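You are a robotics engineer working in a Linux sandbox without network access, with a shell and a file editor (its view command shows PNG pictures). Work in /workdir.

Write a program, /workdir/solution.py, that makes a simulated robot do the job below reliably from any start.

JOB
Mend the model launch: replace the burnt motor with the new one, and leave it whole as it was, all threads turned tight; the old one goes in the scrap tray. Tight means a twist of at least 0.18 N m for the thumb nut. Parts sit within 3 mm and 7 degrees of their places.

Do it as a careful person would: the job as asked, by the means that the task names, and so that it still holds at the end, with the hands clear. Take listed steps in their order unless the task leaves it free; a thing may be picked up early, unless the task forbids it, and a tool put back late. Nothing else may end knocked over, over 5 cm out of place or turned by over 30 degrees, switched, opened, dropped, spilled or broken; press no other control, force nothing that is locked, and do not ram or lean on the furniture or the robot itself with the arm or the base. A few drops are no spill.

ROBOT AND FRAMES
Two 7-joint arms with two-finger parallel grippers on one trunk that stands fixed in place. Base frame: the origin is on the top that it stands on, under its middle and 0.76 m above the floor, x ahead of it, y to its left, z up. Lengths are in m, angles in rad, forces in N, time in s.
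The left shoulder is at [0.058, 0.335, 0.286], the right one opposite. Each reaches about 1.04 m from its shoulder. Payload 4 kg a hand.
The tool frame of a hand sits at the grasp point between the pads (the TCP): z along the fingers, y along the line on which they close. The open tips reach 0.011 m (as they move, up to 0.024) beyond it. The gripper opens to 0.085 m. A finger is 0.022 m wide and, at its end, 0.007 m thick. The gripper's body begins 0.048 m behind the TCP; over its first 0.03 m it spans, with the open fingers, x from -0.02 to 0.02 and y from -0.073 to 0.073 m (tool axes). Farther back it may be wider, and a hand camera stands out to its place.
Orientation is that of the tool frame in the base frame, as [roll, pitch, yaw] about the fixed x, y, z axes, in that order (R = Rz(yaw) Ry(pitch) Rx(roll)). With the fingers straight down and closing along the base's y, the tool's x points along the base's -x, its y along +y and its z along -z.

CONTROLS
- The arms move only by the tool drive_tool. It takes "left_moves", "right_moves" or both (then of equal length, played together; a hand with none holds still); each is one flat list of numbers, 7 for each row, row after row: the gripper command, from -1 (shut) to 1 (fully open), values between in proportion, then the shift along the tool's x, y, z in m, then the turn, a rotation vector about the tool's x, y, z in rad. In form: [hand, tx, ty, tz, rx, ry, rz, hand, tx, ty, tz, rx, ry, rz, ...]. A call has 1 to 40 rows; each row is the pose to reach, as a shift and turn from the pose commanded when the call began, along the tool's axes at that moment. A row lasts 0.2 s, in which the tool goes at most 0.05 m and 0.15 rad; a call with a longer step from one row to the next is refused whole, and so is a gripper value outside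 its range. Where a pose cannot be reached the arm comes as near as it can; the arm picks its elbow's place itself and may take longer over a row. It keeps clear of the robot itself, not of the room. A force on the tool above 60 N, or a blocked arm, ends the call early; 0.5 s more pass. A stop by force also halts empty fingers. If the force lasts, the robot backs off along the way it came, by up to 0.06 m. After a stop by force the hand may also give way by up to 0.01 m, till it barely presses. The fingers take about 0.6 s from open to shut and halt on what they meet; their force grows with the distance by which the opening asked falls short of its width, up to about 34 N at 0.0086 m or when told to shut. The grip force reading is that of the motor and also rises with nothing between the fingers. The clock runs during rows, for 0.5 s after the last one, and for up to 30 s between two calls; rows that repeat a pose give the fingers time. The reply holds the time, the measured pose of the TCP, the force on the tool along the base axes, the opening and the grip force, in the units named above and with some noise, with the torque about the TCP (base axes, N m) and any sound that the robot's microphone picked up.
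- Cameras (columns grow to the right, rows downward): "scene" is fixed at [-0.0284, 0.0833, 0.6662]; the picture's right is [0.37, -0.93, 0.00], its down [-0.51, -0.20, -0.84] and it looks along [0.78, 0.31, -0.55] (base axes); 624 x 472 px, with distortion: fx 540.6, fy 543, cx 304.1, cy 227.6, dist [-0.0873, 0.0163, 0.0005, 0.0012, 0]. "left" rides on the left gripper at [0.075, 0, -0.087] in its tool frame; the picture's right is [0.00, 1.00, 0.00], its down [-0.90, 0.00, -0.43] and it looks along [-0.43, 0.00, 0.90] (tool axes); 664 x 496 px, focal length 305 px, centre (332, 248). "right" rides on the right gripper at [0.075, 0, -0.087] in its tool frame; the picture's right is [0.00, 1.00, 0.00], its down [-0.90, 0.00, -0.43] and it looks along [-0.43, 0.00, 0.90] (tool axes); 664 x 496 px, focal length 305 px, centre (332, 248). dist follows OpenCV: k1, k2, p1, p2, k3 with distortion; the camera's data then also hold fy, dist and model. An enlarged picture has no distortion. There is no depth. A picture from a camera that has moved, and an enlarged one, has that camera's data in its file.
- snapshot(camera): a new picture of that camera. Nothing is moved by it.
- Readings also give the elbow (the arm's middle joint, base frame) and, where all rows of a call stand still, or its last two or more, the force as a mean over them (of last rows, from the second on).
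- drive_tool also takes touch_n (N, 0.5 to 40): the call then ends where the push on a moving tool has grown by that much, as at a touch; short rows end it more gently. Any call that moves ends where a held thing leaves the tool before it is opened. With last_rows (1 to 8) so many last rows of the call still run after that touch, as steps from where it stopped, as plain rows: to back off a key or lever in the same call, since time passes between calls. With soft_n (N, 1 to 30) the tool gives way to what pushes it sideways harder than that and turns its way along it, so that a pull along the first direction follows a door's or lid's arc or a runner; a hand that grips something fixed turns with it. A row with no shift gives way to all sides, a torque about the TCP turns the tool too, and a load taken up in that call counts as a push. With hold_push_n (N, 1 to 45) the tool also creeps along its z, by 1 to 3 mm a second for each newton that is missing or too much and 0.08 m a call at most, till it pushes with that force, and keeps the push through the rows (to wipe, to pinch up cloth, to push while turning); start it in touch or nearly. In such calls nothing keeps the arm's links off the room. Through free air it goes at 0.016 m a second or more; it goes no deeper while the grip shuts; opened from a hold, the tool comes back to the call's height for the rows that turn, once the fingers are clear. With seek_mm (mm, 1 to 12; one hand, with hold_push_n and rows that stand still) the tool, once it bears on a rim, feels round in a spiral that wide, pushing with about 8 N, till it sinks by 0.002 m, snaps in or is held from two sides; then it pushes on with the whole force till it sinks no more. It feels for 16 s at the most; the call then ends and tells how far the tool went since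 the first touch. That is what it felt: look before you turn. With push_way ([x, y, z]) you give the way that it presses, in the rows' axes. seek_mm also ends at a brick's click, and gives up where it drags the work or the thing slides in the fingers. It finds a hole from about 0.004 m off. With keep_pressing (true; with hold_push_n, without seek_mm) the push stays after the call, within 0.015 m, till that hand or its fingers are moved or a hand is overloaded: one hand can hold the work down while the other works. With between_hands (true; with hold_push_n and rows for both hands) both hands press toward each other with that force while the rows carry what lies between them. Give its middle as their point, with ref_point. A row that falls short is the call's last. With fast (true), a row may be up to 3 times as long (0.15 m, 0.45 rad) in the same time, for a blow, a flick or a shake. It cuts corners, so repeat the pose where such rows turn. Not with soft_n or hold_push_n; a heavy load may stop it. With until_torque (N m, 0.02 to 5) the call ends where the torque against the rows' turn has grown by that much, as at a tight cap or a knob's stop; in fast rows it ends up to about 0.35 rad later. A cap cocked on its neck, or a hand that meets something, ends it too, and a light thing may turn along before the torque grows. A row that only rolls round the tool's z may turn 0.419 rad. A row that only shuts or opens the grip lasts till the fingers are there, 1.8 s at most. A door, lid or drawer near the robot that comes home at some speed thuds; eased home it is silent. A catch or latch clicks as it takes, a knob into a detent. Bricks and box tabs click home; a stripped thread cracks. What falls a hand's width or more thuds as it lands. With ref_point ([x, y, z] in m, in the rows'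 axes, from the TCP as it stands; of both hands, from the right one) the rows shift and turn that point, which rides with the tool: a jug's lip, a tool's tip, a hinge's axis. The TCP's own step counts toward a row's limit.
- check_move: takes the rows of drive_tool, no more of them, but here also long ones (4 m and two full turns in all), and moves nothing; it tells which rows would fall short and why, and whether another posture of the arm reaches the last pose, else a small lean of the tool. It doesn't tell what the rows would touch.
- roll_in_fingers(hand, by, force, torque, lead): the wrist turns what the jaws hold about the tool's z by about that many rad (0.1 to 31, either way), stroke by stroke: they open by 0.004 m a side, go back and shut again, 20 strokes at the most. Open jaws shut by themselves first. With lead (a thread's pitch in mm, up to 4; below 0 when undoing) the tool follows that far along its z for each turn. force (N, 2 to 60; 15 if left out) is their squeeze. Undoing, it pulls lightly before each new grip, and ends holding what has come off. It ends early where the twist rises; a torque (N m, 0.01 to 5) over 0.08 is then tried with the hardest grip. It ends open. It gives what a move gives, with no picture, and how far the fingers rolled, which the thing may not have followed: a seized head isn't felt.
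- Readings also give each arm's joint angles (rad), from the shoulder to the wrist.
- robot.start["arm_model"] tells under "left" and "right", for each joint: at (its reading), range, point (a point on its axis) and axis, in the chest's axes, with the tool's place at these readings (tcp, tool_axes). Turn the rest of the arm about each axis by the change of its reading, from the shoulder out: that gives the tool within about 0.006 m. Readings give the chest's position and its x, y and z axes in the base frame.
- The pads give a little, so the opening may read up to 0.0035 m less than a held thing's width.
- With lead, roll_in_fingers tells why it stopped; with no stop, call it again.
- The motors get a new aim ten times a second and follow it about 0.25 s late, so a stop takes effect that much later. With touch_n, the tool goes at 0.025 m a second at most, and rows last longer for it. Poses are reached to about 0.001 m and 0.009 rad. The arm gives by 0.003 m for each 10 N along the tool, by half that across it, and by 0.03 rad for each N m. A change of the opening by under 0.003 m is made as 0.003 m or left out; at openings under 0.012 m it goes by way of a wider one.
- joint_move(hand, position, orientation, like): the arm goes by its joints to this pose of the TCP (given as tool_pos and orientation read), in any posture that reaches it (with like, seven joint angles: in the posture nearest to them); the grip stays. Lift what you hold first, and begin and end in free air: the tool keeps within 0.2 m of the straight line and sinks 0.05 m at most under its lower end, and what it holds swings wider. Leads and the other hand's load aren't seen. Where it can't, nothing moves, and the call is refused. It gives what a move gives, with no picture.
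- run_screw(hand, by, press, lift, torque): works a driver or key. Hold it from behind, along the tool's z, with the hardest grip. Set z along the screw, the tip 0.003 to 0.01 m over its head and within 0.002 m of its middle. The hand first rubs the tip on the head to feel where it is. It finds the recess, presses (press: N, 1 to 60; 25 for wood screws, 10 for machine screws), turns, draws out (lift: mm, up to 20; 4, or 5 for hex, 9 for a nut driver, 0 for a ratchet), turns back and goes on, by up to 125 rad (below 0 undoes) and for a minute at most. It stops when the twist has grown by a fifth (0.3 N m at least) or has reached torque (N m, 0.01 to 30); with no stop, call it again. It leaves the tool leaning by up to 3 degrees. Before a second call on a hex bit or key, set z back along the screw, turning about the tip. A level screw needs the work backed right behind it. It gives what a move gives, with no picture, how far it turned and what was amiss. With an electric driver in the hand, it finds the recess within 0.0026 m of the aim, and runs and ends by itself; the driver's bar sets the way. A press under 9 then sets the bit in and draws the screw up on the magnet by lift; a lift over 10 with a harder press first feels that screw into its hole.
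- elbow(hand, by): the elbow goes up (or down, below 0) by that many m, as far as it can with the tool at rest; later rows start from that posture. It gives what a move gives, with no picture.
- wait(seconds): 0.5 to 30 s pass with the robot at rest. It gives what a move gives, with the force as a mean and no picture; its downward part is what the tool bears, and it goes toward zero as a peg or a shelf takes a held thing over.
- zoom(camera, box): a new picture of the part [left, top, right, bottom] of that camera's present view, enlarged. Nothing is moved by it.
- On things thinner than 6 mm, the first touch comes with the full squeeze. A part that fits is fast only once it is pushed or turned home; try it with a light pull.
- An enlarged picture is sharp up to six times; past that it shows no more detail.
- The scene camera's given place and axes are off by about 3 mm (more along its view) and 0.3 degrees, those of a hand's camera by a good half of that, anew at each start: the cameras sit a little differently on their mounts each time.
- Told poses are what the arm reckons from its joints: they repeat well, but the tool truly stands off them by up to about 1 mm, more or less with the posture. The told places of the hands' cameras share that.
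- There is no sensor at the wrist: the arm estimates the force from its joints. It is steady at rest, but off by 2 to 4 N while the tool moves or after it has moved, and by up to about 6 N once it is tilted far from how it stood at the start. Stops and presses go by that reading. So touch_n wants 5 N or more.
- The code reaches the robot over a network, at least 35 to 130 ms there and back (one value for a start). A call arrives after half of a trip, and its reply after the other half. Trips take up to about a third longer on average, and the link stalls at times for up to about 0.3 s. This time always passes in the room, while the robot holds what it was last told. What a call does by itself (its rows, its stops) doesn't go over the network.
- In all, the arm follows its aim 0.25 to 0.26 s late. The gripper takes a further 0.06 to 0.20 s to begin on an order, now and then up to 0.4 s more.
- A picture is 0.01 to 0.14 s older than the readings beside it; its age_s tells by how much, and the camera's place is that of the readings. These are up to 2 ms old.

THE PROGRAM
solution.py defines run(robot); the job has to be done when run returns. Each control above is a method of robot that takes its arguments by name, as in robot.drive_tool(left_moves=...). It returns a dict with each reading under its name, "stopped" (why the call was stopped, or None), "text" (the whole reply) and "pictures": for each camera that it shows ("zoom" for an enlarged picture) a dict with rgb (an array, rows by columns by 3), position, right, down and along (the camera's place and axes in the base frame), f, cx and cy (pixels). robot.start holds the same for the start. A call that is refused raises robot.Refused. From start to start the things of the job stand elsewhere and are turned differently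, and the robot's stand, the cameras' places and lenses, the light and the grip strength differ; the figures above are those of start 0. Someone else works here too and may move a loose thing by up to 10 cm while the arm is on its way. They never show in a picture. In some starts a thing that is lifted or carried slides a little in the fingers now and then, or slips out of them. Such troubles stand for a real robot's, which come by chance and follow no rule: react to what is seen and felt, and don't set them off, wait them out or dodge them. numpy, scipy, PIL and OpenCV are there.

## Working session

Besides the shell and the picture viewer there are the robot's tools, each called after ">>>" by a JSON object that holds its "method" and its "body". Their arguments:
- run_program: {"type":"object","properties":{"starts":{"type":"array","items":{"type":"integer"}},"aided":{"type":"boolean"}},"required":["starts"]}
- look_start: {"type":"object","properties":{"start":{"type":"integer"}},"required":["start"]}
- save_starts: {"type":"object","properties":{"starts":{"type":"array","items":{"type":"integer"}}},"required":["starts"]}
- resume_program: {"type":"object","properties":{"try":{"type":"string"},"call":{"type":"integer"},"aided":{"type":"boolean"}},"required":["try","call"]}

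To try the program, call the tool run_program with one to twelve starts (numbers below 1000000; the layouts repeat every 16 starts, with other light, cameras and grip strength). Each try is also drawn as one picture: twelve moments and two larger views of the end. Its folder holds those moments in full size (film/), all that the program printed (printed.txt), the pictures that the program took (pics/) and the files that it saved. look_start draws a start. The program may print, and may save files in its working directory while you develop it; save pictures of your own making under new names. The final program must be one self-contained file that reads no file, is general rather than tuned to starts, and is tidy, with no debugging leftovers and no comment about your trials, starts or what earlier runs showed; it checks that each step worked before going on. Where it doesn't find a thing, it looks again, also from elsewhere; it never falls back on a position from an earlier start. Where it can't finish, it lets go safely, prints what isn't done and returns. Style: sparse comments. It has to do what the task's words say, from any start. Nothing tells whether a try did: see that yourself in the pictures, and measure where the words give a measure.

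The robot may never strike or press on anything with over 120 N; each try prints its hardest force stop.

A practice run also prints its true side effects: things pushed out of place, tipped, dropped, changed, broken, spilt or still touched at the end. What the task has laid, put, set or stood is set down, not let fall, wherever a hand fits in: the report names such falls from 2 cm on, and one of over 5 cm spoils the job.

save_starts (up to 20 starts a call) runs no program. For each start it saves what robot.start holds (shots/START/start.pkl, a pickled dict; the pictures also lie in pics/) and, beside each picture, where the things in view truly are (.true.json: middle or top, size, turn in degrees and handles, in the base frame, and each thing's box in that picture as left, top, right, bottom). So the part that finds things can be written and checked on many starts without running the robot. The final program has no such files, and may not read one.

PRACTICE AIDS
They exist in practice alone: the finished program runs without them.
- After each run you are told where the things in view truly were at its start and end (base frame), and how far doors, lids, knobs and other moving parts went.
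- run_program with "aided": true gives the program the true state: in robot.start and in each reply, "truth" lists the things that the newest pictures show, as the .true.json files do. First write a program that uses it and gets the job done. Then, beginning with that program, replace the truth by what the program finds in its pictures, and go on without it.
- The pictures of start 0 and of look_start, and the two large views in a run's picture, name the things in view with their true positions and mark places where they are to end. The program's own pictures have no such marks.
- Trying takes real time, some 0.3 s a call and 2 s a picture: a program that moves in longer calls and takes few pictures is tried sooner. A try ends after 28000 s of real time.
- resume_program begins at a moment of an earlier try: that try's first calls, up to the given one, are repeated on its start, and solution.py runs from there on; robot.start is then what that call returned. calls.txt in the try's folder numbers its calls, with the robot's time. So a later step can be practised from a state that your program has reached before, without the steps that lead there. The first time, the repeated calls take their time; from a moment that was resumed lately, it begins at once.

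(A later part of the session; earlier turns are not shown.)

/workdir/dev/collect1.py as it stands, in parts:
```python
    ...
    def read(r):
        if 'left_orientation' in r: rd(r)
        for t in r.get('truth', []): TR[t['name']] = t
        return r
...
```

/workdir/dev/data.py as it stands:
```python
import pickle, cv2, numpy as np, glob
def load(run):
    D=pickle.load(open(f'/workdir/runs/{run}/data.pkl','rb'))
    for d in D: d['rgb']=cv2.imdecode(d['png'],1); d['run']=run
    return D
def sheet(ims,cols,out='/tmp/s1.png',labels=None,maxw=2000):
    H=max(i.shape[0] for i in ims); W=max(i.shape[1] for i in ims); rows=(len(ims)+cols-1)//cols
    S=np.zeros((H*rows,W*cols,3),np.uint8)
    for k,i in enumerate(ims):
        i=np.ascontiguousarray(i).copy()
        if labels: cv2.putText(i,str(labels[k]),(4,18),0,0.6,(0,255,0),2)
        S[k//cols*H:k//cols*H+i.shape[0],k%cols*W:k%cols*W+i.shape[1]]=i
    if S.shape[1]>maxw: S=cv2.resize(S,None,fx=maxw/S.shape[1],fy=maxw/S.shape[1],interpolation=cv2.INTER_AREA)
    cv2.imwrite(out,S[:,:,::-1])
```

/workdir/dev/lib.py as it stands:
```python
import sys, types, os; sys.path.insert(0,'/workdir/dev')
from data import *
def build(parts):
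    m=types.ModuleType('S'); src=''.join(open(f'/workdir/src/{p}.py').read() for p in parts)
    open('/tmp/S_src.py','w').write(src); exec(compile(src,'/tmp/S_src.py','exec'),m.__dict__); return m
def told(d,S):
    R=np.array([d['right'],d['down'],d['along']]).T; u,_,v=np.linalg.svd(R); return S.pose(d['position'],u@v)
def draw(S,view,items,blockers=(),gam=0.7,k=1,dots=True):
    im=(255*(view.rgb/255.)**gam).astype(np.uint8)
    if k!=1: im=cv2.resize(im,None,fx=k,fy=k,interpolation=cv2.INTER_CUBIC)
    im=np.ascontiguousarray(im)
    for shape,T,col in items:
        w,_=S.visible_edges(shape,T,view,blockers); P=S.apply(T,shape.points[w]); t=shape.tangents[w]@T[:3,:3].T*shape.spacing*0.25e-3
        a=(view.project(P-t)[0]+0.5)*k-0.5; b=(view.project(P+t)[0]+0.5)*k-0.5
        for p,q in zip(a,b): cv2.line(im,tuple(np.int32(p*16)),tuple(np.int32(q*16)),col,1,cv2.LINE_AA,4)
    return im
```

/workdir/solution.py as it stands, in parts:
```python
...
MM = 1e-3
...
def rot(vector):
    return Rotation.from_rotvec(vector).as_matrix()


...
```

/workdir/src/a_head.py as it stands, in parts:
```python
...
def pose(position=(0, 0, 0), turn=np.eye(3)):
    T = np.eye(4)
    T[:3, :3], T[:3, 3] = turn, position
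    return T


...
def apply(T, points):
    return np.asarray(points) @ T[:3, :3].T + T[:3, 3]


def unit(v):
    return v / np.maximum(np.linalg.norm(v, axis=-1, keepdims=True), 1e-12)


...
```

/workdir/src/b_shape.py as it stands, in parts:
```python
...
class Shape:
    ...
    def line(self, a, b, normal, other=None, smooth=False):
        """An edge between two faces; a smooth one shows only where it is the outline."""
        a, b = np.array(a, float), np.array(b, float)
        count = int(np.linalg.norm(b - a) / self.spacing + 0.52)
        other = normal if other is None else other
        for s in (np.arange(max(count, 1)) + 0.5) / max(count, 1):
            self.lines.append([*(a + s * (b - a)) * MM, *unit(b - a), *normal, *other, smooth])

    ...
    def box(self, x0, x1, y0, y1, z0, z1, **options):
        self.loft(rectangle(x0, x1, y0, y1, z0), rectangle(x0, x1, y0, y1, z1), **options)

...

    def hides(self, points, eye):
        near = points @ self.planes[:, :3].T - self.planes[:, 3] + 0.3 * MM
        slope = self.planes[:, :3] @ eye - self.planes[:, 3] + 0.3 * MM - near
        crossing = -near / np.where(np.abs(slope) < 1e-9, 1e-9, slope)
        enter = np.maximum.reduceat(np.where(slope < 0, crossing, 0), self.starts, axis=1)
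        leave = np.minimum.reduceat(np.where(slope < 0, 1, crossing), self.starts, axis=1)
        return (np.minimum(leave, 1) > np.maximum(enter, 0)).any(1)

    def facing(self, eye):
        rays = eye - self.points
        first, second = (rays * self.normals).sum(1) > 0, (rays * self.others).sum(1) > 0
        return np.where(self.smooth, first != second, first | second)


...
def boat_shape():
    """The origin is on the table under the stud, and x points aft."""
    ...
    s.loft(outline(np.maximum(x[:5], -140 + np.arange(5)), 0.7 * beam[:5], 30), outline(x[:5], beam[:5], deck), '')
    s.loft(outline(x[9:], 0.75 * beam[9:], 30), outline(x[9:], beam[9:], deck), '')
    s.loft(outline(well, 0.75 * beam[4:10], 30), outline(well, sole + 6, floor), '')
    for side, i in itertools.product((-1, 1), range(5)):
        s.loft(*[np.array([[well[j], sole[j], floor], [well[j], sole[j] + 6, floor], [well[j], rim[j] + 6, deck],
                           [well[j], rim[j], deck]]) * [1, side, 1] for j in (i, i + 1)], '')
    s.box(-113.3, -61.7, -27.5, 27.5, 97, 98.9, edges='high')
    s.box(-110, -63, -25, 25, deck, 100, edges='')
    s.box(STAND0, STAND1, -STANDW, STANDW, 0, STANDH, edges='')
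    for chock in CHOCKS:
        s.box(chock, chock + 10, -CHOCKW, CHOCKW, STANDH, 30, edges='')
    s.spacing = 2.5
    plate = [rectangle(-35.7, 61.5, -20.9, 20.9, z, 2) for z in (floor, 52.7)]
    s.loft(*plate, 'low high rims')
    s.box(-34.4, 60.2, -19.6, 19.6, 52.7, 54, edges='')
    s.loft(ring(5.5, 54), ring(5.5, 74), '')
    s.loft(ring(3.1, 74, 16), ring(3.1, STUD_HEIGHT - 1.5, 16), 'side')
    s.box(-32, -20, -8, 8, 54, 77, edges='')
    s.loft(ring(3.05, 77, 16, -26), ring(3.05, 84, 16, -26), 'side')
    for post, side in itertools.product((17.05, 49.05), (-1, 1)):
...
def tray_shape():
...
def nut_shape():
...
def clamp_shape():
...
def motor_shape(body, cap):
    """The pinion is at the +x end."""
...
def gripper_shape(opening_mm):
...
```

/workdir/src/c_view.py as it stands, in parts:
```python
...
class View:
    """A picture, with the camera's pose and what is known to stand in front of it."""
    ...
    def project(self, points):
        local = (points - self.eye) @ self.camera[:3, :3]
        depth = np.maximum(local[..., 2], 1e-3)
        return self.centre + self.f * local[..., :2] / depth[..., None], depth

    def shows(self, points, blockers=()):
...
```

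```bash
cd /workdir && cat dev/collect1.py
```

```text
import os, sys, json, pickle, traceback
CAM = pose([0.075,0,-0.087], np.array([[0,1,0],[-0.9026,0,-0.4305],[-0.4305,0,0.9026]]).T)
def run(robot):
    out = sys.stdout; sys.stdout = open('log.txt','w',buffering=1)
    try: job(robot)
    except Exception as e:
        traceback.print_exc(file=sys.stdout); print('FAIL', repr(e), file=out)
    sys.stdout = out
def job(robot):
    h = Hand(robot); TR = {}; DATA = []
    seed = int(abs(robot.start['pictures']['left']['rgb'].astype(int).sum())) % 100000; rng = np.random.default_rng(seed)
    print(os.getcwd(), seed)
    rd = h.read
    def read(r):
        if 'left_orientation' in r: rd(r)
        for t in r.get('truth', []): TR[t['name']] = t
        return r
    h.read = read; read(robot.start)
    def P(n): return np.array(TR[n].get('centre', TR[n].get('top')))
    def yaw(n): return TR[n]['yaw']*DEG
    def st(n): return (n, list(P(n)), TR[n]['yaw'], TR[n].get('tilt'))
    def boat(u, v, z):
        p = P('launch hull') + rot(yaw('launch hull')*Z) @ [u-0.0157, v, 0]; p[2] = z; return p
    def shot(tag, target=None, half=None):
        if half is None: r = robot.snapshot(camera='left'); pic = r['pictures']['left']
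        else:
            d = apply(inv(h.pose @ CAM), target); u, v = 332+305*d[0]/d[2], 248+305*d[1]/d[2]
            k = np.clip(305*half/d[2], 56, 331); u = np.clip(u, k, 664-k); v = np.clip(v, k*.747, 496-k*.747)
            r = robot.zoom(camera='left', box=[int(u-k), int(v-k*.747), int(u+k), int(v+k*.747)]); pic = r['pictures']['zoom']
        read(r)
        d = {k: v for k, v in pic.items() if k != 'rgb'}
        d.update(tag=tag, tool=h.pose, width=h.width, truth={k: dict(v) for k, v in TR.items()}, png=cv2.imencode('.png', pic['rgb'])[1])
        DATA.append(d); pickle.dump(DATA, open('data.pkl', 'wb'))
    def view(tag, eye, target, half=None):
        d = eye - target; a = bearing(target); y = a + np.clip(wrap(np.arctan2(d[1], d[0]) - a), -150*DEG, 150*DEG)
        T = tool_pose([0,0,0], y); T[:3,3] = eye - T[:3,:3] @ CAM[:3,3]
        h.move(within_reach(T, eye)); shot(tag, target, half)
    def overview(tag):
        h.move(tool_pose([0.61,0.43,0.33], np.pi/2)); shot(tag)
    def boat_views(tag, half=0.13):
        for name, (u, v, z) in dict(left=(0.04,0.07,0.27), aft=(0.11,0,0.26), right=(0.04,-0.10,0.26), bow=(-0.07,-0.02,0.26)).items():
            view(tag+' '+name, boat(u, v, z), boat(0.04,0,0.04), half)
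    def near_views(tag, p):
        for a in (-100, 0, 100):
            view(tag+' near%d' % a, p + rot((a*DEG+bearing(p))*Z) @ [0.07,0,0.24], p, 0.08)
    def free_spot():
        best = None
        for x in np.arange(0.55, 0.72, 0.01):
            for y in np.arange(0.24, 0.42, 0.01):
                p = np.array([x,y,0]); v = (rot(-yaw('launch hull')*Z) @ (p-P('launch hull')))[1]
                c = min([abs(v)-0.10, np.linalg.norm((p-P('scrap tray'))[:2])-0.085] + [np.linalg.norm((p-P(n))[:2])-0.06 for n in ('new motor','thumb nut','motor clamp')])
                if best is None or c > best[0]: best = (c, p)
        return best[1]
    def up(): h.move(within_reach(at_height(h.aim, 0.125)), 0.02)
    def pick(n, off, z, opening, pitch=0):
        y = yaw(n); p = P(n) + rot(y*Z) @ [off,0,0]; p[2] = z
        if abs(wrap(y - bearing(p))) > 140*DEG: y += np.pi
        T = within_reach(tool_pose(p, y), p - 0.02*Z); h.opening = opening
        h.move(within_reach(at_height(T, 0.13))); h.move(raised(T, 0.045)); shot('pre '+n, P(n), 0.06)
        if h.line(T, 0.005, touch_n=8): raise Trouble('blocked')
        h.set_opening(0); print('grip', n, h.width)
        if h.width < 0.01: raise Trouble('missed')
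    def after_drop(n):
        h.opening = FULL_OPENING; h.move(within_reach(raised(h.aim, 0.04))); read(robot.wait(seconds=2)); overview('drop %s over' % n); print('DROP', st(n))
        q = rot(-yaw('launch hull')*Z) @ (P(n) - P('launch hull'))
        if P(n)[2] < -0.1: return
        if abs(q[1]) < 0.06 and P(n)[2] > 0.02: boat_views('drop %s' % n)
        else: near_views('drop %s' % n, P(n))
    def carry(n, goal, z, drop):
        try:
            h.move(raised(h.aim, 0.025), 0.008); up(); shot('held '+n, apply(h.pose, [0,0,0.02]), 0.06)
            y = yaw('launch hull'); p0 = h.aim[:3,3].copy(); goal = np.array([goal[0], goal[1], 0.125])
            if drop:
                s = rng.uniform(0, 0.6) if n != 'new motor' else rng.uniform(0.5, 1)
                T = within_reach(tool_pose(p0 + s*(goal-p0), y + rng.normal()*0.1, rng.normal(size=3)*[0.15,0.15,0]))
                h.move(T); h.opening = h.width + 0.012
                h.line(pose(unit(goal-p0+1e-6)*0.02) @ T, 0.007)
                return after_drop(n)
            T = within_reach(tool_pose(goal, y)); h.move(T); h.move(at_height(T, z+0.015))
            h.line(at_height(T, z-0.01), 0.003, touch_n=6); h.set_opening(h.width+0.012); up()
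            h.opening = FULL_OPENING; near_views('parked '+n, P(n))
        except Dropped:
            print('SLIP', n); after_drop(n)
    geometry = seed % 4 == 0; print('geometry', geometry)
    overview('over')
    for w in (0.085, 0.045, 0.03):
        h.move(tool_pose(free_spot()+0.15*Z, 0)); h.set_opening(w); shot('fingers'); shot('fingers', apply(h.pose, [0,0,0]), w/2+0.025)
    h.opening = FULL_OPENING
    boat_views('whole', None)
    h.opening = 0.04
    h.move(within_reach(tool_pose(boat(0,0,0.14), yaw('launch hull')))); shot('pre nut', boat(0.02,0,0.05), 0.08)
    p = P('thumb nut'); p[2] = 0.094
    h.move(tool_pose(p, yaw('thumb nut')), 0.01); print('initial', st('thumb nut'))
    def roll(**kw):
        r = read(robot.roll_in_fingers(hand='left', **kw)); h.aim = h.pose; h.opening = h.width
        print('roll', kw, st('thumb nut'), st('launch hull'), ' | '.join(l for l in r['text'].split('\n') if not l.startswith(('right','chest','left','t:'))))
    h.set_opening(0); h.spin(-60*DEG); h.set_opening(0.036); print('loosened', st('thumb nut'))
    for tq in (0.1, 0.18, 0.25, 0.35, 0.5) + ((0.7, 1.0) if seed % 4 == 1 else ()):
        roll(by=2, force=20, lead=1.0, torque=tq)
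    p = P('thumb nut'); p[2] = 0.094
    y = yaw('launch hull'); y += wrap(12*(yaw('thumb nut') - y))/12
    h.opening = 0.036; h.move(tool_pose(p, y)); S = 240*DEG; h.spin(S/2)
    try:
        for k in range(14):
            h.set_opening(0 if k == 0 else 0.022); h.spin(-S); h.line(raised(h.aim, 0.00067*(k < 9)))
            if k >= 7:
                z0 = h.pose[2,3]; h.line(raised(h.aim, 0.003)); print('pull', k, h.pose[2,3]-z0, h.force, st('thumb nut'))
                if h.pose[2,3]-z0 > 0.002: break
                h.line(raised(h.aim, -0.003))
            h.set_opening(0.036); h.spin(S)
        h.set_opening(0)
        carry('thumb nut', free_spot(), 0.006, not geometry)
    except Dropped:
        print('SLIP nut'); after_drop('thumb nut')
    for n, off, z, opening, goal, zp in (('motor clamp', -0.002, 0.083, 0.036, free_spot, 0.006), ('burnt motor', -0.007, 0.064, 0.042, lambda: P('scrap tray'), 0.018), ('new motor', -0.007, 0.010, 0.046, lambda: boat(0.04,0,0), 0)):
        if n == 'new motor' and geometry:
            boat_views('empty', 0.08); boat_views('empty', None)
            for u, v, z2 in ((0.0,-0.22,0.22), (-0.2,-0.12,0.22), (0.1,-0.2,0.22)):
                e = boat(u, v, z2); t = boat(0,0,0.02); al = unit(t - e); ri = unit(np.cross(al, Z))
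                T = pose(e, np.array([ri, np.cross(al, ri), al]).T) @ inv(CAM)
                if reachable(T): h.move(T); shot('side')
            near_views('new', P(n)); break
        try:
            pick(n, off, z, opening); carry(n, goal(), zp, not geometry)
        except Trouble as e:
            print('skip', n, e); h.set_opening(h.width+0.01); up()
    overview('end')
```

View /workdir/start0/pics/000_scene.png

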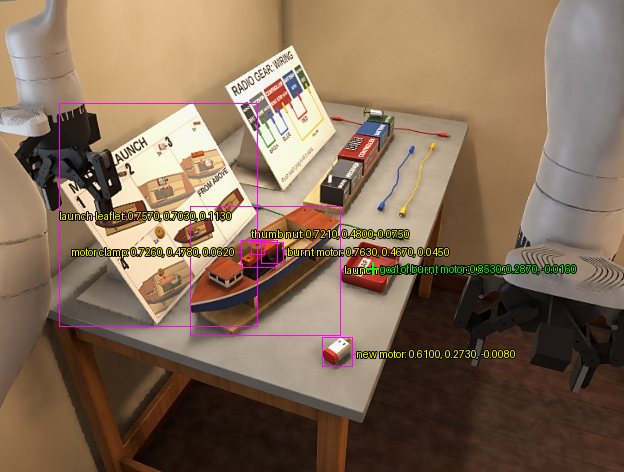

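```bash
cd /workdir && cat > /tmp/a.py <<'E'
import sys; sys.path.insert(0,'/workdir/dev')
from data import *
ims=[];lab=[]
for s in range(100,112):
    D=load(f'014_start{s}')
    ims.append(D[0]['rgb']); lab.append(s)
sheet(ims,4,'/tmp/s1.png',lab)
D=load('014_start103'); print([d['tag'] for d in D]); print(D[0]['truth'])
D=load('014_start100'); print([d['tag'] for d in D])
E
python3 /tmp/a.py; cat dev/t_boat.py dev/mock0.py
```

```text
['over', 'fingers', 'fingers', 'fingers', 'fingers', 'fingers', 'fingers', 'whole left', 'whole aft', 'whole right', 'whole bow', 'pre nut', 'held thumb nut', 'parked thumb nut near-100', 'parked thumb nut near0', 'parked thumb nut near100', 'pre motor clamp', 'held motor clamp', 'parked motor clamp near-100', 'parked motor clamp near0', 'parked motor clamp near100', 'pre burnt motor', 'held burnt motor', 'parked burnt motor near-100', 'parked burnt motor near0', 'parked burnt motor near100', 'empty left', 'empty aft', 'empty right', 'empty bow', 'empty left', 'empty aft', 'empty right', 'empty bow', 'side']
{'launch hull': {'name': 'launch hull', 'centre': [0.736, 0.496, 0.03], 'size': [0.38, 0.12, 0.1], 'yaw': 3.0, 'tilt': 0, 'foot_top_z': [-0.02, 0.08]}, 'new motor': {'name': 'new motor', 'centre': [0.624, 0.276, -0.008], 'size': [0.057, 0.03, 0.023], 'yaw': -105.0, 'tilt': 0, 'foot_top_z': [-0.02, 0.003]}, 'motor clamp': {'name': 'motor clamp', 'centre': [0.725, 0.495, 0.062], 'size': [0.08, 0.02, 0.01], 'yaw': 3.0, 'tilt': 0, 'foot_top_z': [0.057, 0.067]}, 'thumb nut': {'name': 'thumb nut', 'centre': [0.72, 0.495, 0.075], 'size': [0.027, 0.027, 0.016], 'yaw': 3.0, 'tilt': 0, 'foot_top_z': [0.067, 0.083]}, 'burnt motor': {'name': 'burnt motor', 'centre': [0.763, 0.498, 0.045], 'size': [0.057, 0.03, 0.023], 'yaw': 3.0, 'tilt': 0, 'foot_top_z':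 [0.034, 0.057]}, 'scrap tray': {'name': 'scrap tray', 'centre': [0.799, 0.318, -0.006], 'size': [0.12, 0.09, 0.028], 'yaw': 141.0, 'tilt': 0, 'foot_top_z': [-0.02, 0.008]}, 'launch leaflet': {'name': 'launch leaflet', 'centre': [0.754, 0.755, 0.113], 'size': [0.42, 0.193, 0.265], 'yaw': -1.0, 'tilt': 0, 'foot_top_z': [-0.02, 0.245]}}
['over', 'fingers', 'fingers', 'fingers', 'fingers', 'fingers', 'fingers', 'whole left', 'whole aft', 'whole right', 'whole bow', 'pre nut', 'held thumb nut', 'drop thumb nut over', 'drop thumb nut near-100', 'drop thumb nut near0', 'drop thumb nut near100', 'pre motor clamp', 'held motor clamp', 'drop motor clamp over', 'drop motor clamp near-100', 'drop motor clamp near0', 'drop motor clamp near100', 'pre burnt motor', 'held burnt motor', 'drop burnt motor over', 'drop burnt motor near-100', 'drop burnt motor near0', 'drop burnt motor near100', 'pre new motor', 'held new motor', 'drop new motor over', 'drop new motor left', 'drop new motor aft', 'drop new motor right', 'drop new motor bow', 'end']
from lib import *; import models
S=build(['a_head','b_shape','c_view']); np.set_printoptions(suppress=True,precision=2,linewidth=200)
P,B=models.make(S); M={k:f(P) for k,f in B.items()}
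NOM=S.pose([0.075,0,-0.087],S.Rotation.from_matrix(np.array([[0,1,0],[-0.9026,0,-0.4305],[-0.4305,0,0.9026]]).T).as_matrix())
def calib(D):
    vs=[S.View(d,NOM) for d in D if d['width']>0.085 and d['f']<310][:3]; best=None
    for z in (-3,0,3):
        C=S.fit(M['fingers'],S.pose([0,0,z*1e-3]),vs,(2,2,3,.15,.15,.15),reaches=(3,2,1.2,.8,.5,.5),prior=np.eye(4)); s=S.support(M['fingers'],C,vs)[0]
        if best is None or s>best[0]: best=(s,C)
    return S.inv(best[1])@NOM,best[0]
def boat_truth(d):
    t=d['truth']['launch hull']; return S.pose(np.array(t['centre'])-[0,0,.05],S.rot(t['yaw']*S.DEG*S.Z))@S.pose([-.0157,0,0])
if __name__=='__main__':
    for r in range(100,112):
        m,s=calib(load(f'014_start{r}')); print(r,(m[:3,3]-NOM[:3,3])*1e3,np.degrees(S.rotvec(m[:3,:3]@NOM[:3,:3].T)),round(s,2))
    D=load('014_start105'); m,_=calib(D); ims=[]
    vs=[S.View(d,d['tool']@m) for d in D[26:36]]; T=S.fit(M['boat'],boat_truth(D[26]),vs,(5,5,2,.1,.1,2))
    print((S.inv(boat_truth(D[26]))@T)[:3,3]*1e3,[round(S.support(M['boat'],T,[v])[0],2) for v in vs])
    sheet([draw(S,vs[i],[(M['boat'],T,(0,255,255))],k=1.5) for i in (0,1,6,8)],2)
import sys, pickle, json, os, numpy as np
sys.path.insert(0,'/workdir'); import solution as S
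from scipy.spatial.transform import Rotation as R
class Mock:
    Refused=Exception
    def __init__(s,n):
        s.start=pickle.load(open(f'/workdir/shots/{n}/start.pkl','rb'))
        tr={}
        for c in ('scene','left','right'):
            import glob
            for f in glob.glob(f'/workdir/shots/{n}/**/*{c}*.true.json',recursive=True):
                d=json.load(open(f)); d=d if isinstance(d,list) else d.get('things',d)
                for t in d: tr[t['name']]=t
        s.truth=list(tr.values()); s.start['truth']=s.truth
        s.T=S.pose(s.start['left_tool_pos'],R.from_euler('xyz',s.start['left_orientation']).as_matrix()); s.w=0.085; s.n=0
    def rep(s): return dict(stopped=None,text='',left_tool_pos=list(s.T[:3,3]),left_orientation=list(R.from_matrix(s.T[:3,:3]).as_euler('xyz')),left_gripper_width=s.w,left_force=[0,0,0],truth=s.truth)
    def drive_tool(s,left_moves,**k):
        rows=np.array(left_moves).reshape(-1,7); assert len(rows)<=40; prev=np.zeros(6); s.n+=len(rows)*0.2+0.5
        for r in rows:
            d=r[1:]-prev; pure=np.abs(d[:5]).max()<1e-9
            assert np.linalg.norm(d[:3])<=0.05 and np.linalg.norm(d[3:])<=(0.419 if pure else 0.15),d
            prev=r[1:]; T=s.T@S.pose(r[1:4],S.rot(r[4:]))
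            if S.stretch(T)>0.732: print('STRETCH',T[:3,3],S.stretch(T),file=sys.stderr)
        s.T=T; s.w=max(0.02,(r[0]+1)*0.0425); return s.rep()
    def wait(s,**k): return s.rep()
    def roll_in_fingers(s,**k): return s.rep()
    def snapshot(s,camera): s.n+=2; return dict(pictures={camera:dict(rgb=np.zeros((4,4,3),np.uint8))},truth=s.truth)
    def zoom(s,camera,box):
        assert 0<=box[0]<box[2]<=664 and 0<=box[1]<box[3]<=496,box
        s.n+=2; return dict(pictures={'zoom':dict(rgb=np.zeros((4,4,3),np.uint8))},truth=s.truth)
os.chdir('/tmp')
for n in range(16):
    m=Mock(n); S.run(m); print(n,round(m.n),open('log.txt').read().split('\n')[1],end='; ')
```

View /tmp/s1.png

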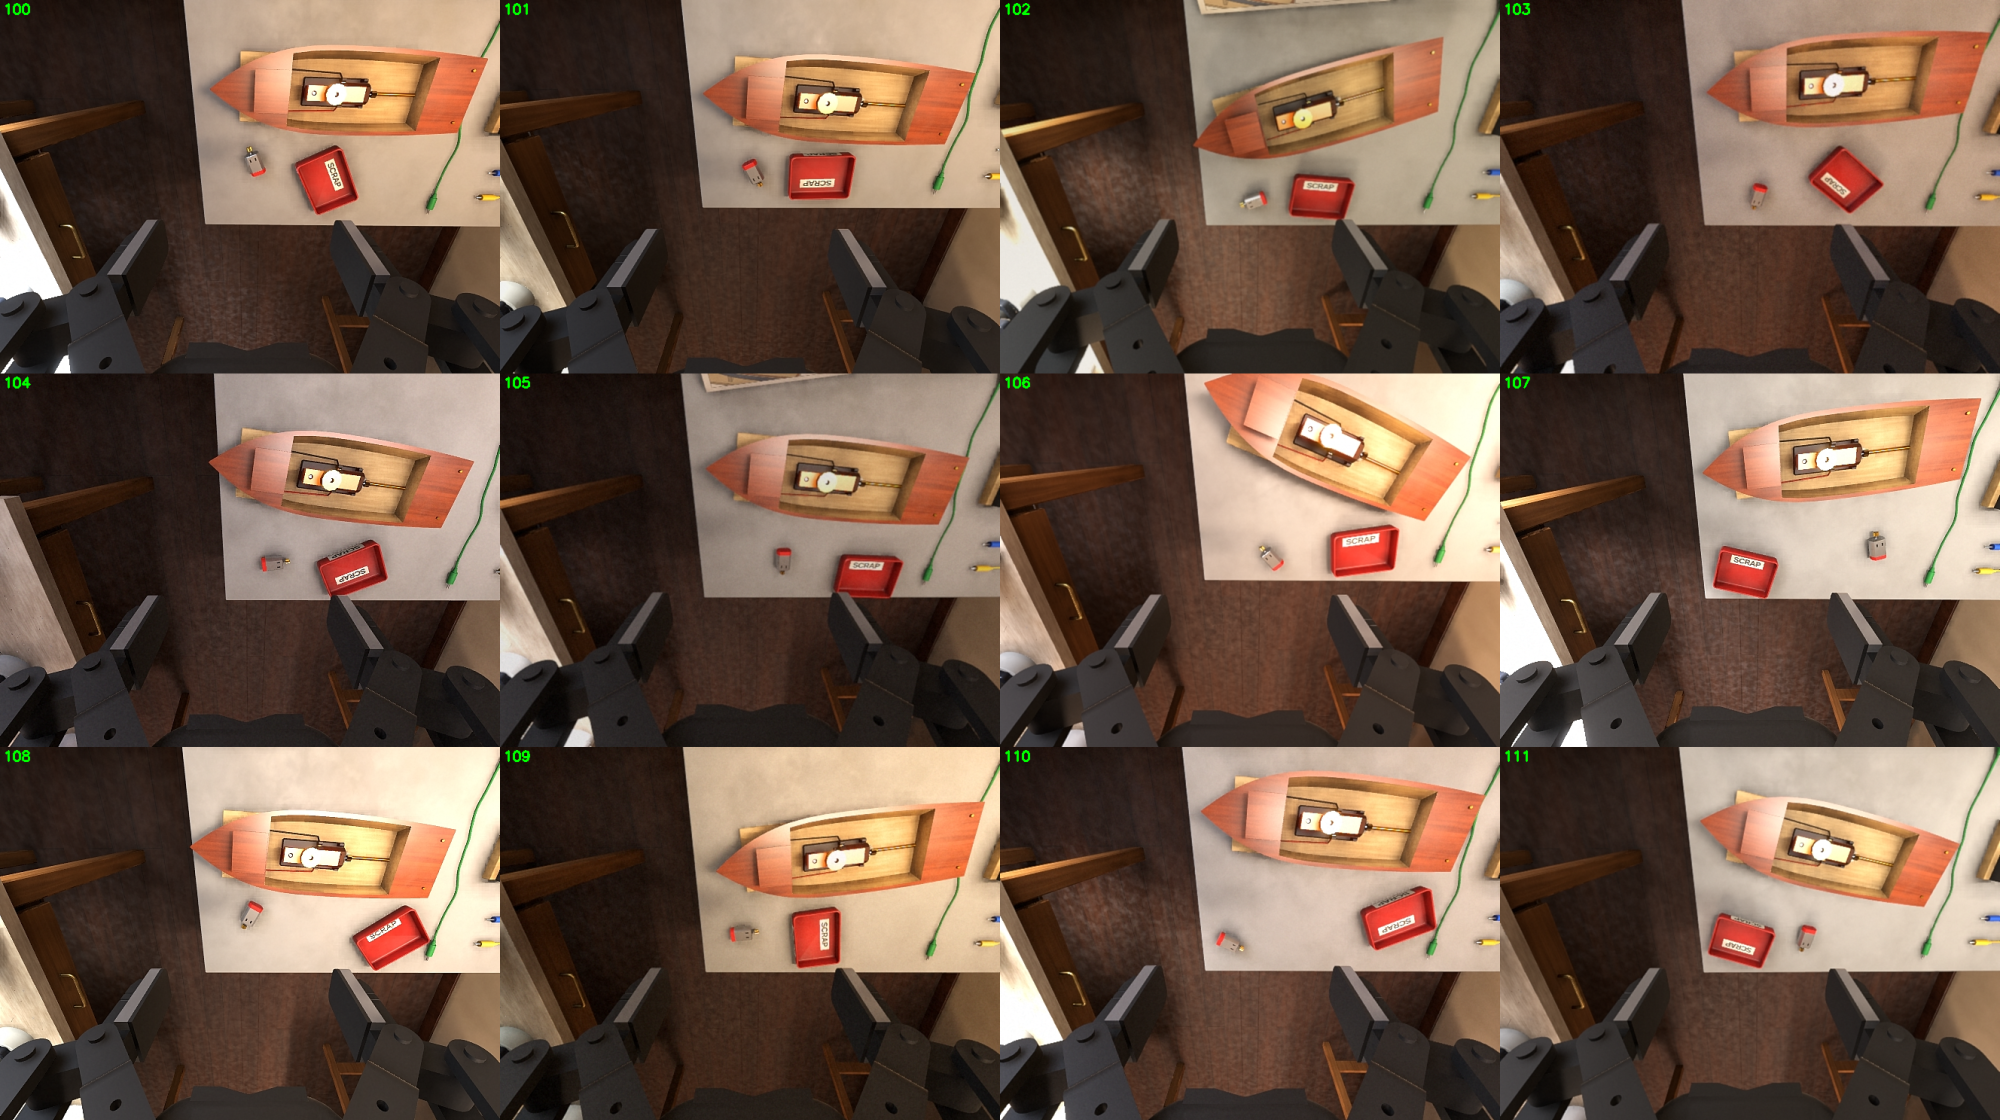

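```bash
cd /workdir && python3 - <<'E'
p='src/b_shape.py'; s=open(p).read()
s=s.replace("""    s.box(STAND0, STAND1, -STANDW, STANDW, 0, STANDH, edges='')
    for chock in CHOCKS:
        s.box(chock, chock + 10, -CHOCKW, CHOCKW, STANDH, 30, edges='')
""","""    s.box(-135, 166, -55, 55, 0, 10, edges='')
    for chock in (-69, 117):
        s.box(chock, chock + 10, -44, 44, 10, 30, edges='')
""")
open(p,'w').write(s)
E
cat > dev/common.py <<'E'
from lib import *
import time
np.set_printoptions(suppress=True,precision=2,linewidth=200)
MOUNTS=pickle.load(open('/workdir/dev/mounts.pkl','rb'))
E
python3 - <<'E'
import pickle
M=pickle.load(open('/workdir/dev/mounts.pkl','rb')); print(type(M), list(M)[:3]); print(list(M.values())[0] if isinstance(M,dict) else M[0])
E
cat > /tmp/a.py <<'E'
import sys; sys.path.insert(0,'/workdir/dev')
from common import *
ims=[];lab=[]
for s in range(100,112):
    D=load(f'014_start{s}')
    seen=set()
    for d in D:
        if d['tag'].startswith('drop') and d['tag'].split()[-1] in('near0','aft'):
            n=' '.join(d['tag'].split()[1:3]); t=d['truth'][n]
            ims.append(cv2.resize((255*(d['rgb']/255.)**0.75).astype(np.uint8),None,fx=0.5,fy=0.5,interpolation=cv2.INTER_AREA)); lab.append(f"{s} {n.split()[0][:3]}{n.split()[1][:3]} t{t['tilt']} z{t['centre'][2]}")
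print(len(ims))
sheet(ims,7,'/tmp/s1.png',lab,maxw=2400)
E
python3 /tmp/a.py
```

```text
<class 'dict'> [100, 101, 102]
[[ 2.15891873e-03 -9.02371723e-01 -4.30953145e-01  7.31114145e-02]
 [ 9.99997199e-01  2.36606257e-03  5.53301978e-05  3.38834644e-04]
 [ 9.69733700e-04 -4.30952058e-01  9.02374303e-01 -8.51685871e-02]
 [ 0.00000000e+00  0.00000000e+00  0.00000000e+00  1.00000000e+00]]
38
```

View /tmp/s1.png

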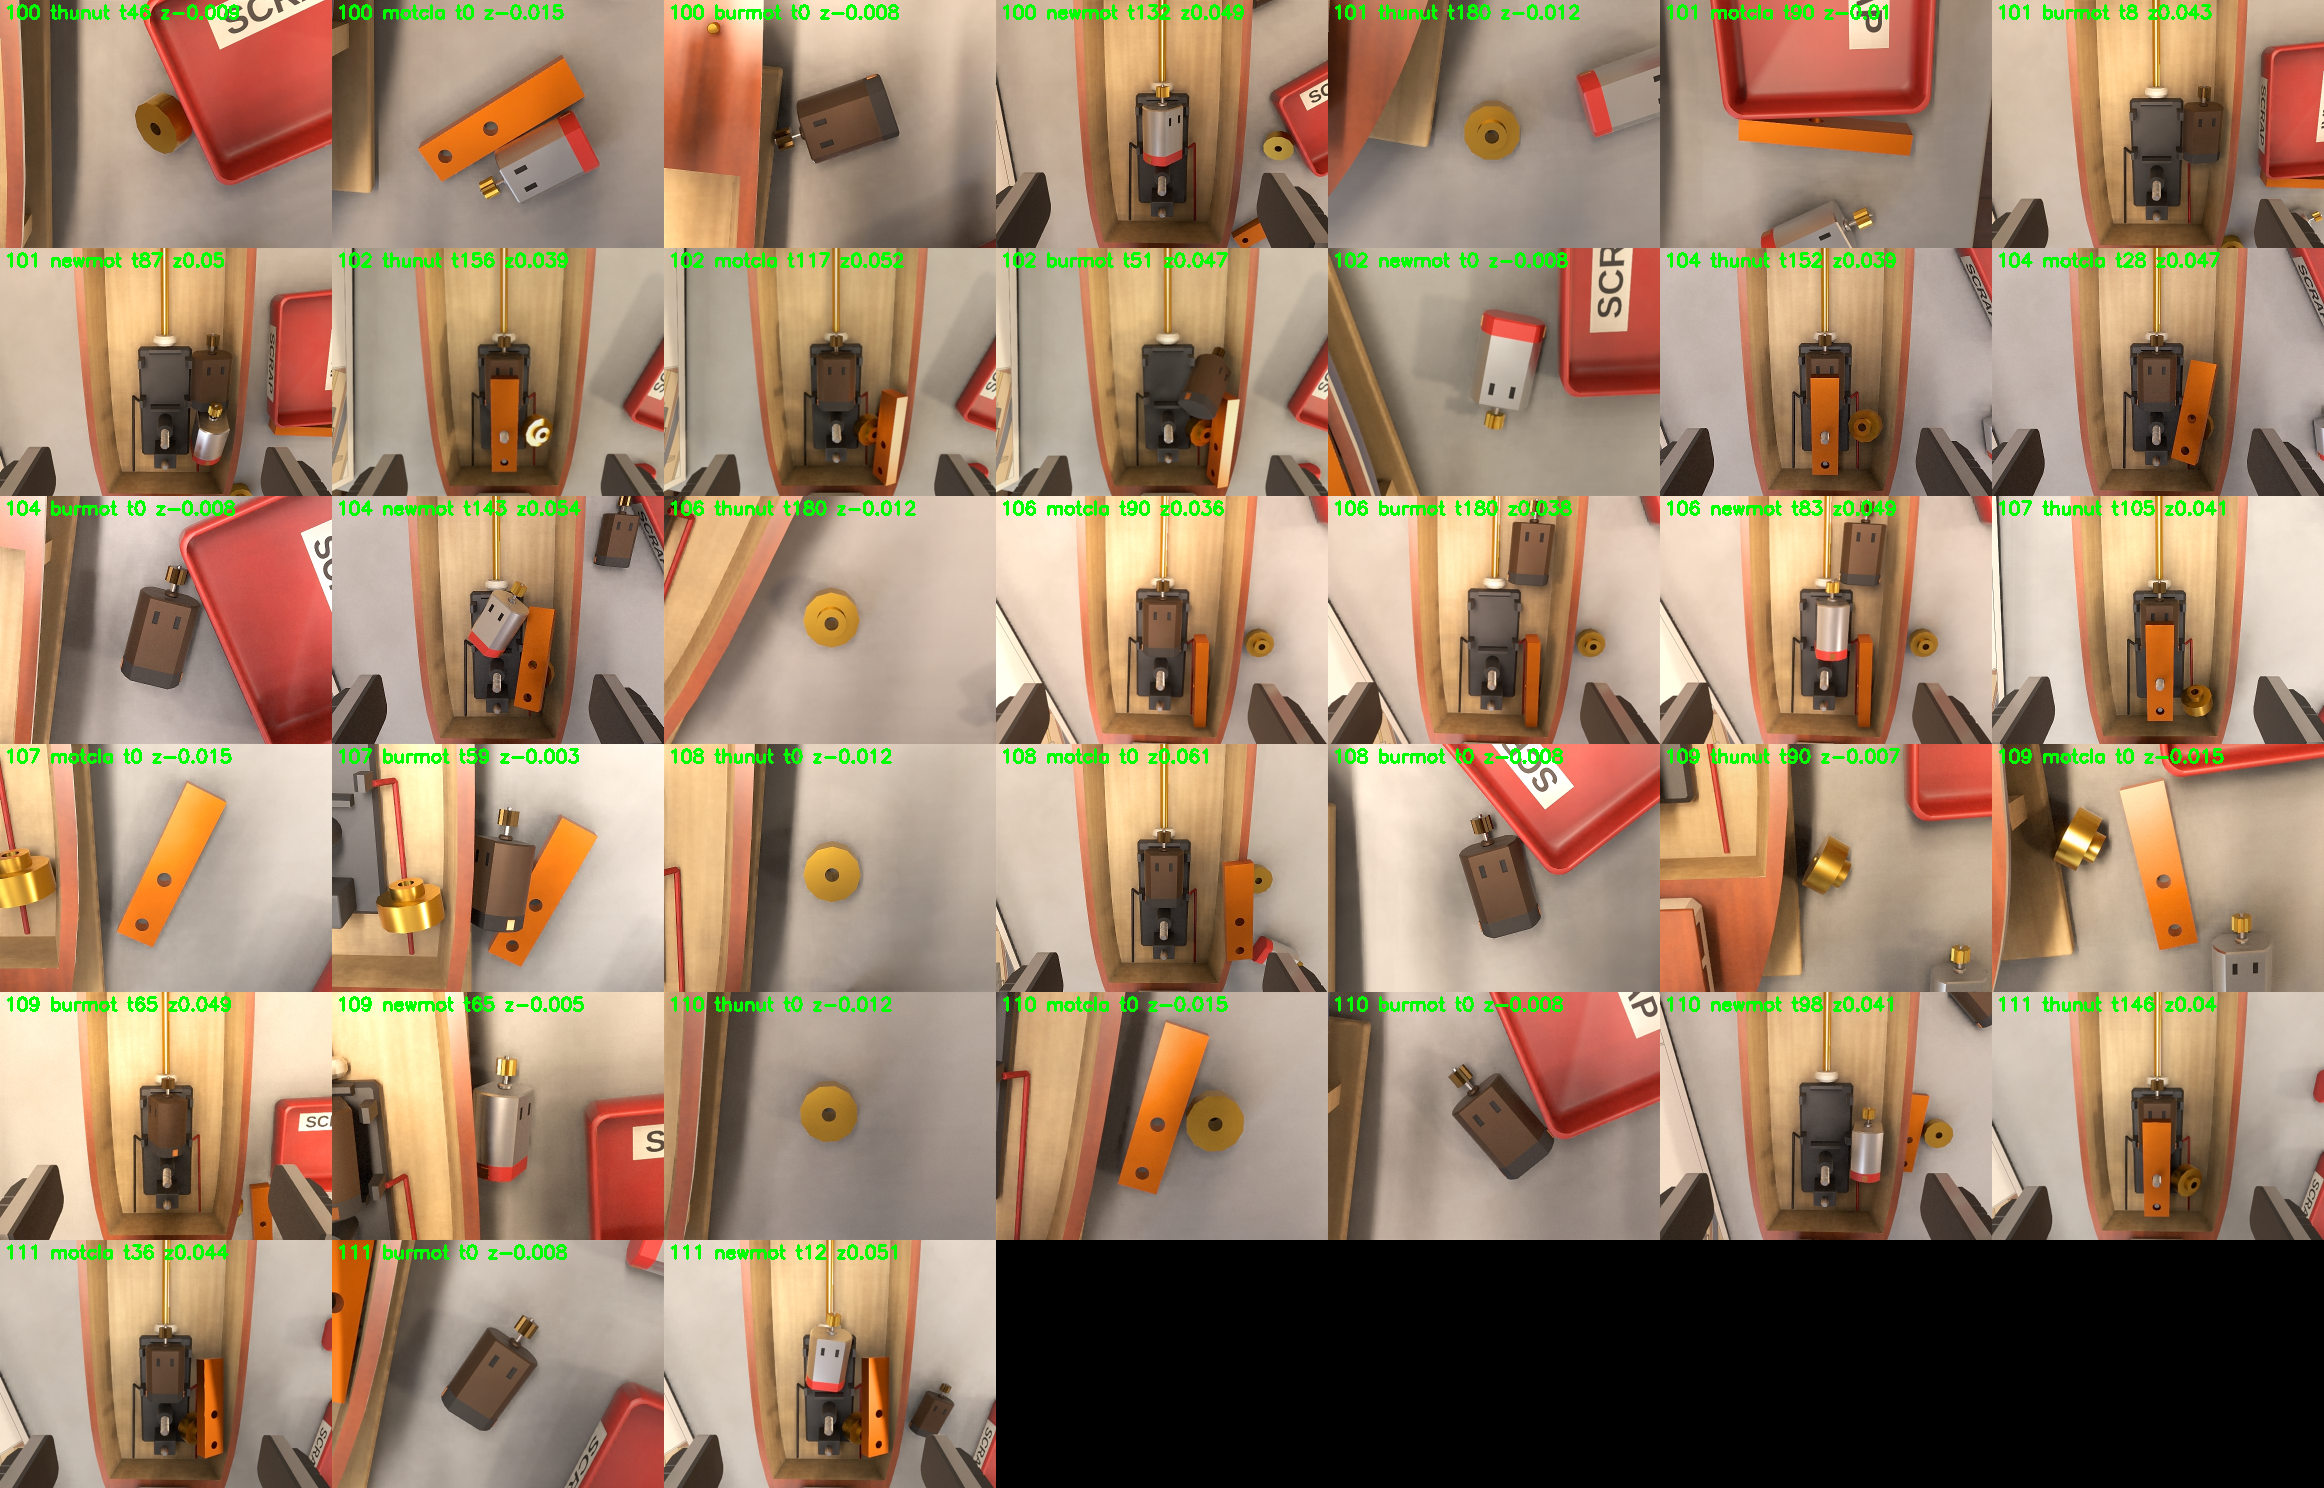

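```bash
cd /workdir && cat >> dev/common.py <<'E'
def setup(parts=('a_head','b_shape','c_view')):
    S=build(list(parts))
    return S
def shapes(S):
    return {'launch hull':S.boat_shape(),'scrap tray':S.tray_shape(),'thumb nut':S.nut_shape(),'motor clamp':S.clamp_shape(),
            'burnt motor':S.motor_shape(S.CHARRED,None),'new motor':S.motor_shape(S.STEEL,S.RED)}
OFF={'launch hull':[-.0157,0,-.05],'scrap tray':[0,0,-.014],'thumb nut':[0,0,.0025],'motor clamp':[0,0,0],'burnt motor':[-.0075,0,0],'new motor':[-.0075,0,0]}
def truth_pose(S,t):
    R=S.rot(t['yaw']*S.DEG*S.Z)@S.rot(t.get('tilt',0)*S.DEG*S.X)
    return S.pose(t['centre'],R)@S.pose(OFF[t['name']])
E
cat > /tmp/a.py <<'E'
import sys; sys.path.insert(0,'/workdir/dev')
from common import *
S=setup(); t0=time.time(); M=shapes(S); print(time.time()-t0,{k:(len(v.points),len(v.skin),len(v.planes)) for k,v in M.items()})
g=S.gripper_shape(85); print(len(g.points),len(g.skin),len(g.planes))
OUT=[]
for s in range(100,112):
    D=load(f'014_start{s}'); m=MOUNTS[s]
    wb=None
    for d in D:
        if d['tag'].startswith(('fingers','held')): continue
        v=S.View(d,d['tool']@m); gs=S.gripper_shape(int(round(d['width']*1e3)))
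        P={n:truth_pose(S,t) for n,t in d['truth'].items() if n in M}
        bl=[(gs,d['tool'])]+[(M[n],P[n]) for n in P]
        im=cv2.GaussianBlur(d['rgb'],(0,0),1).astype(float)
        def samp(pts):
            ok=v.shows(pts,bl); px=v.project(pts[ok])[0].round().astype(int); return im[px[:,1],px[:,0]]
        tp=np.array([[x,y,-0.02] for x in np.arange(.53,.95,.01) for y in np.arange(.26,.42,.01)]); c=samp(tp)
        if wb is None: wb=np.median(c/c[:,1:2],0); print(s,wb,np.median(c,0))
        OUT.append((s,d['tag'],'table',c[::5],wb))
        for n in P:
            t=d['truth'][n]
            if t.get('tilt',0) not in (0,180): continue
            sh=M[n]; pts=S.apply(P[n],sh.skin+sh.skin_normals*3e-4); nn=sh.skin_normals@P[n][:3,:3].T
            f=(S.unit(v.eye-pts)*nn).sum(1)>0.45
            for col in set(sh.skin_colours):
                w=f&(sh.skin_colours==col)
                if w.any(): OUT.append((s,d['tag'],f'{n} {col}',samp(pts[w]),wb))
pickle.dump(OUT,open('/tmp/cols.pkl','wb'))
E
python3 /tmp/a.py; python3 -c "import matplotlib; print(matplotlib.__version__)"
```

```text
0.13381409645080566 {'launch hull': (1537, 3598, 258), 'scrap tray': (202, 830, 30), 'thumb nut': (228, 132, 28), 'motor clamp': (224, 258, 6), 'burnt motor': (354, 262, 36), 'new motor': (354, 262, 36)}
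872 588 88
100 [1.16 1.   0.85] [191. 164. 141.]
101 [1.15 1.   0.85] [173. 150. 131.]
102 [nan nan nan] [nan nan nan]
103 [1.18 1.   0.88] [176. 150. 132.]
104 [1.11 1.   0.95] [168. 151. 145.]
numpy/_core/fromnumeric.py:3860: RuntimeWarning: Mean of empty slice.
  return _methods._mean(a, axis=axis, dtype=dtype,
numpy/_core/_methods.py:136: RuntimeWarning: invalid value encountered in divide
  ret = um.true_divide(
Traceback (most recent call last):
  File "/tmp/a.py", line 12, in <module>
    P={n:truth_pose(S,t) for n,t in d['truth'].items() if n in M}
         ~~~~~~~~~~^^^^^
  File "/workdir/dev/common.py", line 14, in truth_pose
    return S.pose(t['centre'],R)@S.pose(OFF[t['name']])
                  ~^^^^^^^^^^
KeyError: 'centre'
Traceback (most recent call last):
  File "<string>", line 1, in <module>
    import matplotlib; print(matplotlib.__version__)
    ^^^^^^^^^^^^^^^^^
ModuleNotFoundError: No module named 'matplotlib'
```

```bash
cd /workdir && python3 - <<'E'
p='src/b_shape.py'; s=open(p).read()
old=s[s.index("    def hides(self, points, eye):"):s.index("    def facing(self, eye):")]
new='''    def hides(self, points, eye):
        """Which points a solid hides from the eye; the solid that houses the eye hides none."""
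        near, far = [p @ self.planes[:, :3].T - self.planes[:, 3] + 0.3 * MM for p in (points, eye)]
        slope = far - near
        crossing = -near / np.where(np.abs(slope) < 1e-9, 1e-9, slope)
        enter = np.maximum.reduceat(np.where(slope < 0, crossing, 0), self.starts, axis=1)
        leave = np.minimum.reduceat(np.where(slope < 0, 1, crossing), self.starts, axis=1)
        outside = np.maximum.reduceat(far, self.starts) > 5 * MM
        return ((np.minimum(leave, 1) > np.maximum(enter, 0)) & outside).any(1)

'''
s=s.replace(old,new); open(p,'w').write(s)
p='dev/common.py'; s=open(p).read()
s=s.replace("    return S.pose(t['centre'],R)","    c=t['centre'] if 'centre' in t else [t['top'][0],t['top'][1],sum(t['foot_top_z'])/2]\n    return S.pose(c,R)")
open(p,'w').write(s)
E
python3 /tmp/a.py
cat > /tmp/b.py <<'E'
import pickle, numpy as np, cv2, sys; sys.path.insert(0,'/workdir/dev')
from data import sheet
O=pickle.load(open('/tmp/cols.pkl','rb'))
cls=sorted(set(o[2] for o in O)); ims=[]
for c in cls:
    x=np.vstack([o[3]/o[4] for o in O if o[2]==c]); 
    L=np.log(x+6); a=L[:,0]-L[:,1]; b=L[:,1]-L[:,2]; g=x.max(1)
    print(c,len(x),'r-g',np.percentile(a,[5,25,50,75,95]).round(2),'g-b',np.percentile(b,[5,25,50,75,95]).round(2),'max',np.percentile(g,[5,25,50,75,95]).round(0))
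    H=np.histogram2d(b,a,bins=(150,150),range=((-.5,2),(-.5,2)))[0]; H=np.sqrt(H/H.max())[::-1]
    im=cv2.applyColorMap((cv2.resize(H,(375,375),interpolation=0)*255).astype(np.uint8),cv2.COLORMAP_INFERNO)[:,:,::-1].copy()
    for k in range(0,375,75): cv2.line(im,(k,0),(k,375),(60,60,60)); cv2.line(im,(0,k),(375,k),(60,60,60))
    ims.append(im)
sheet(ims,5,'/tmp/s1.png',cls)
E
python3 /tmp/b.py
```

```text
0.22696805000305176 {'launch hull': (1537, 3598, 258), 'scrap tray': (202, 830, 30), 'thumb nut': (228, 132, 28), 'motor clamp': (224, 258, 6), 'burnt motor': (354, 262, 36), 'new motor': (354, 262, 36)}
872 588 88
100 [1.16 1.   0.85] [191. 164. 141.]
101 [1.15 1.   0.85] [173. 150. 131.]
102 [1.1  1.   0.86] [170. 155. 136.]
103 [1.18 1.   0.88] [176. 150. 132.]
104 [1.11 1.   0.95] [168. 151. 145.]Traceback (most recent call last):
  File "/tmp/a.py", line 12, in <module>
    P={n:truth_pose(S,t) for n,t in d['truth'].items() if n in M}
         ~~~~~~~~~~^^^^^
  File "/workdir/dev/common.py", line 14, in truth_pose
    c=t['centre'] if 'centre' in t else [t['top'][0],t['top'][1],sum(t['foot_top_z'])/2]
                                                                     ~^^^^^^^^^^^^^^
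KeyError: 'foot_top_z'
Traceback (most recent call last):
  File "/tmp/b.py", line 3, in <module>
    O=pickle.load(open('/tmp/cols.pkl','rb'))
                  ~~~~^^^^^^^^^^^^^^^^^^^^^^
FileNotFoundError: [Errno 2] No such file or directory: '/tmp/cols.pkl'
```

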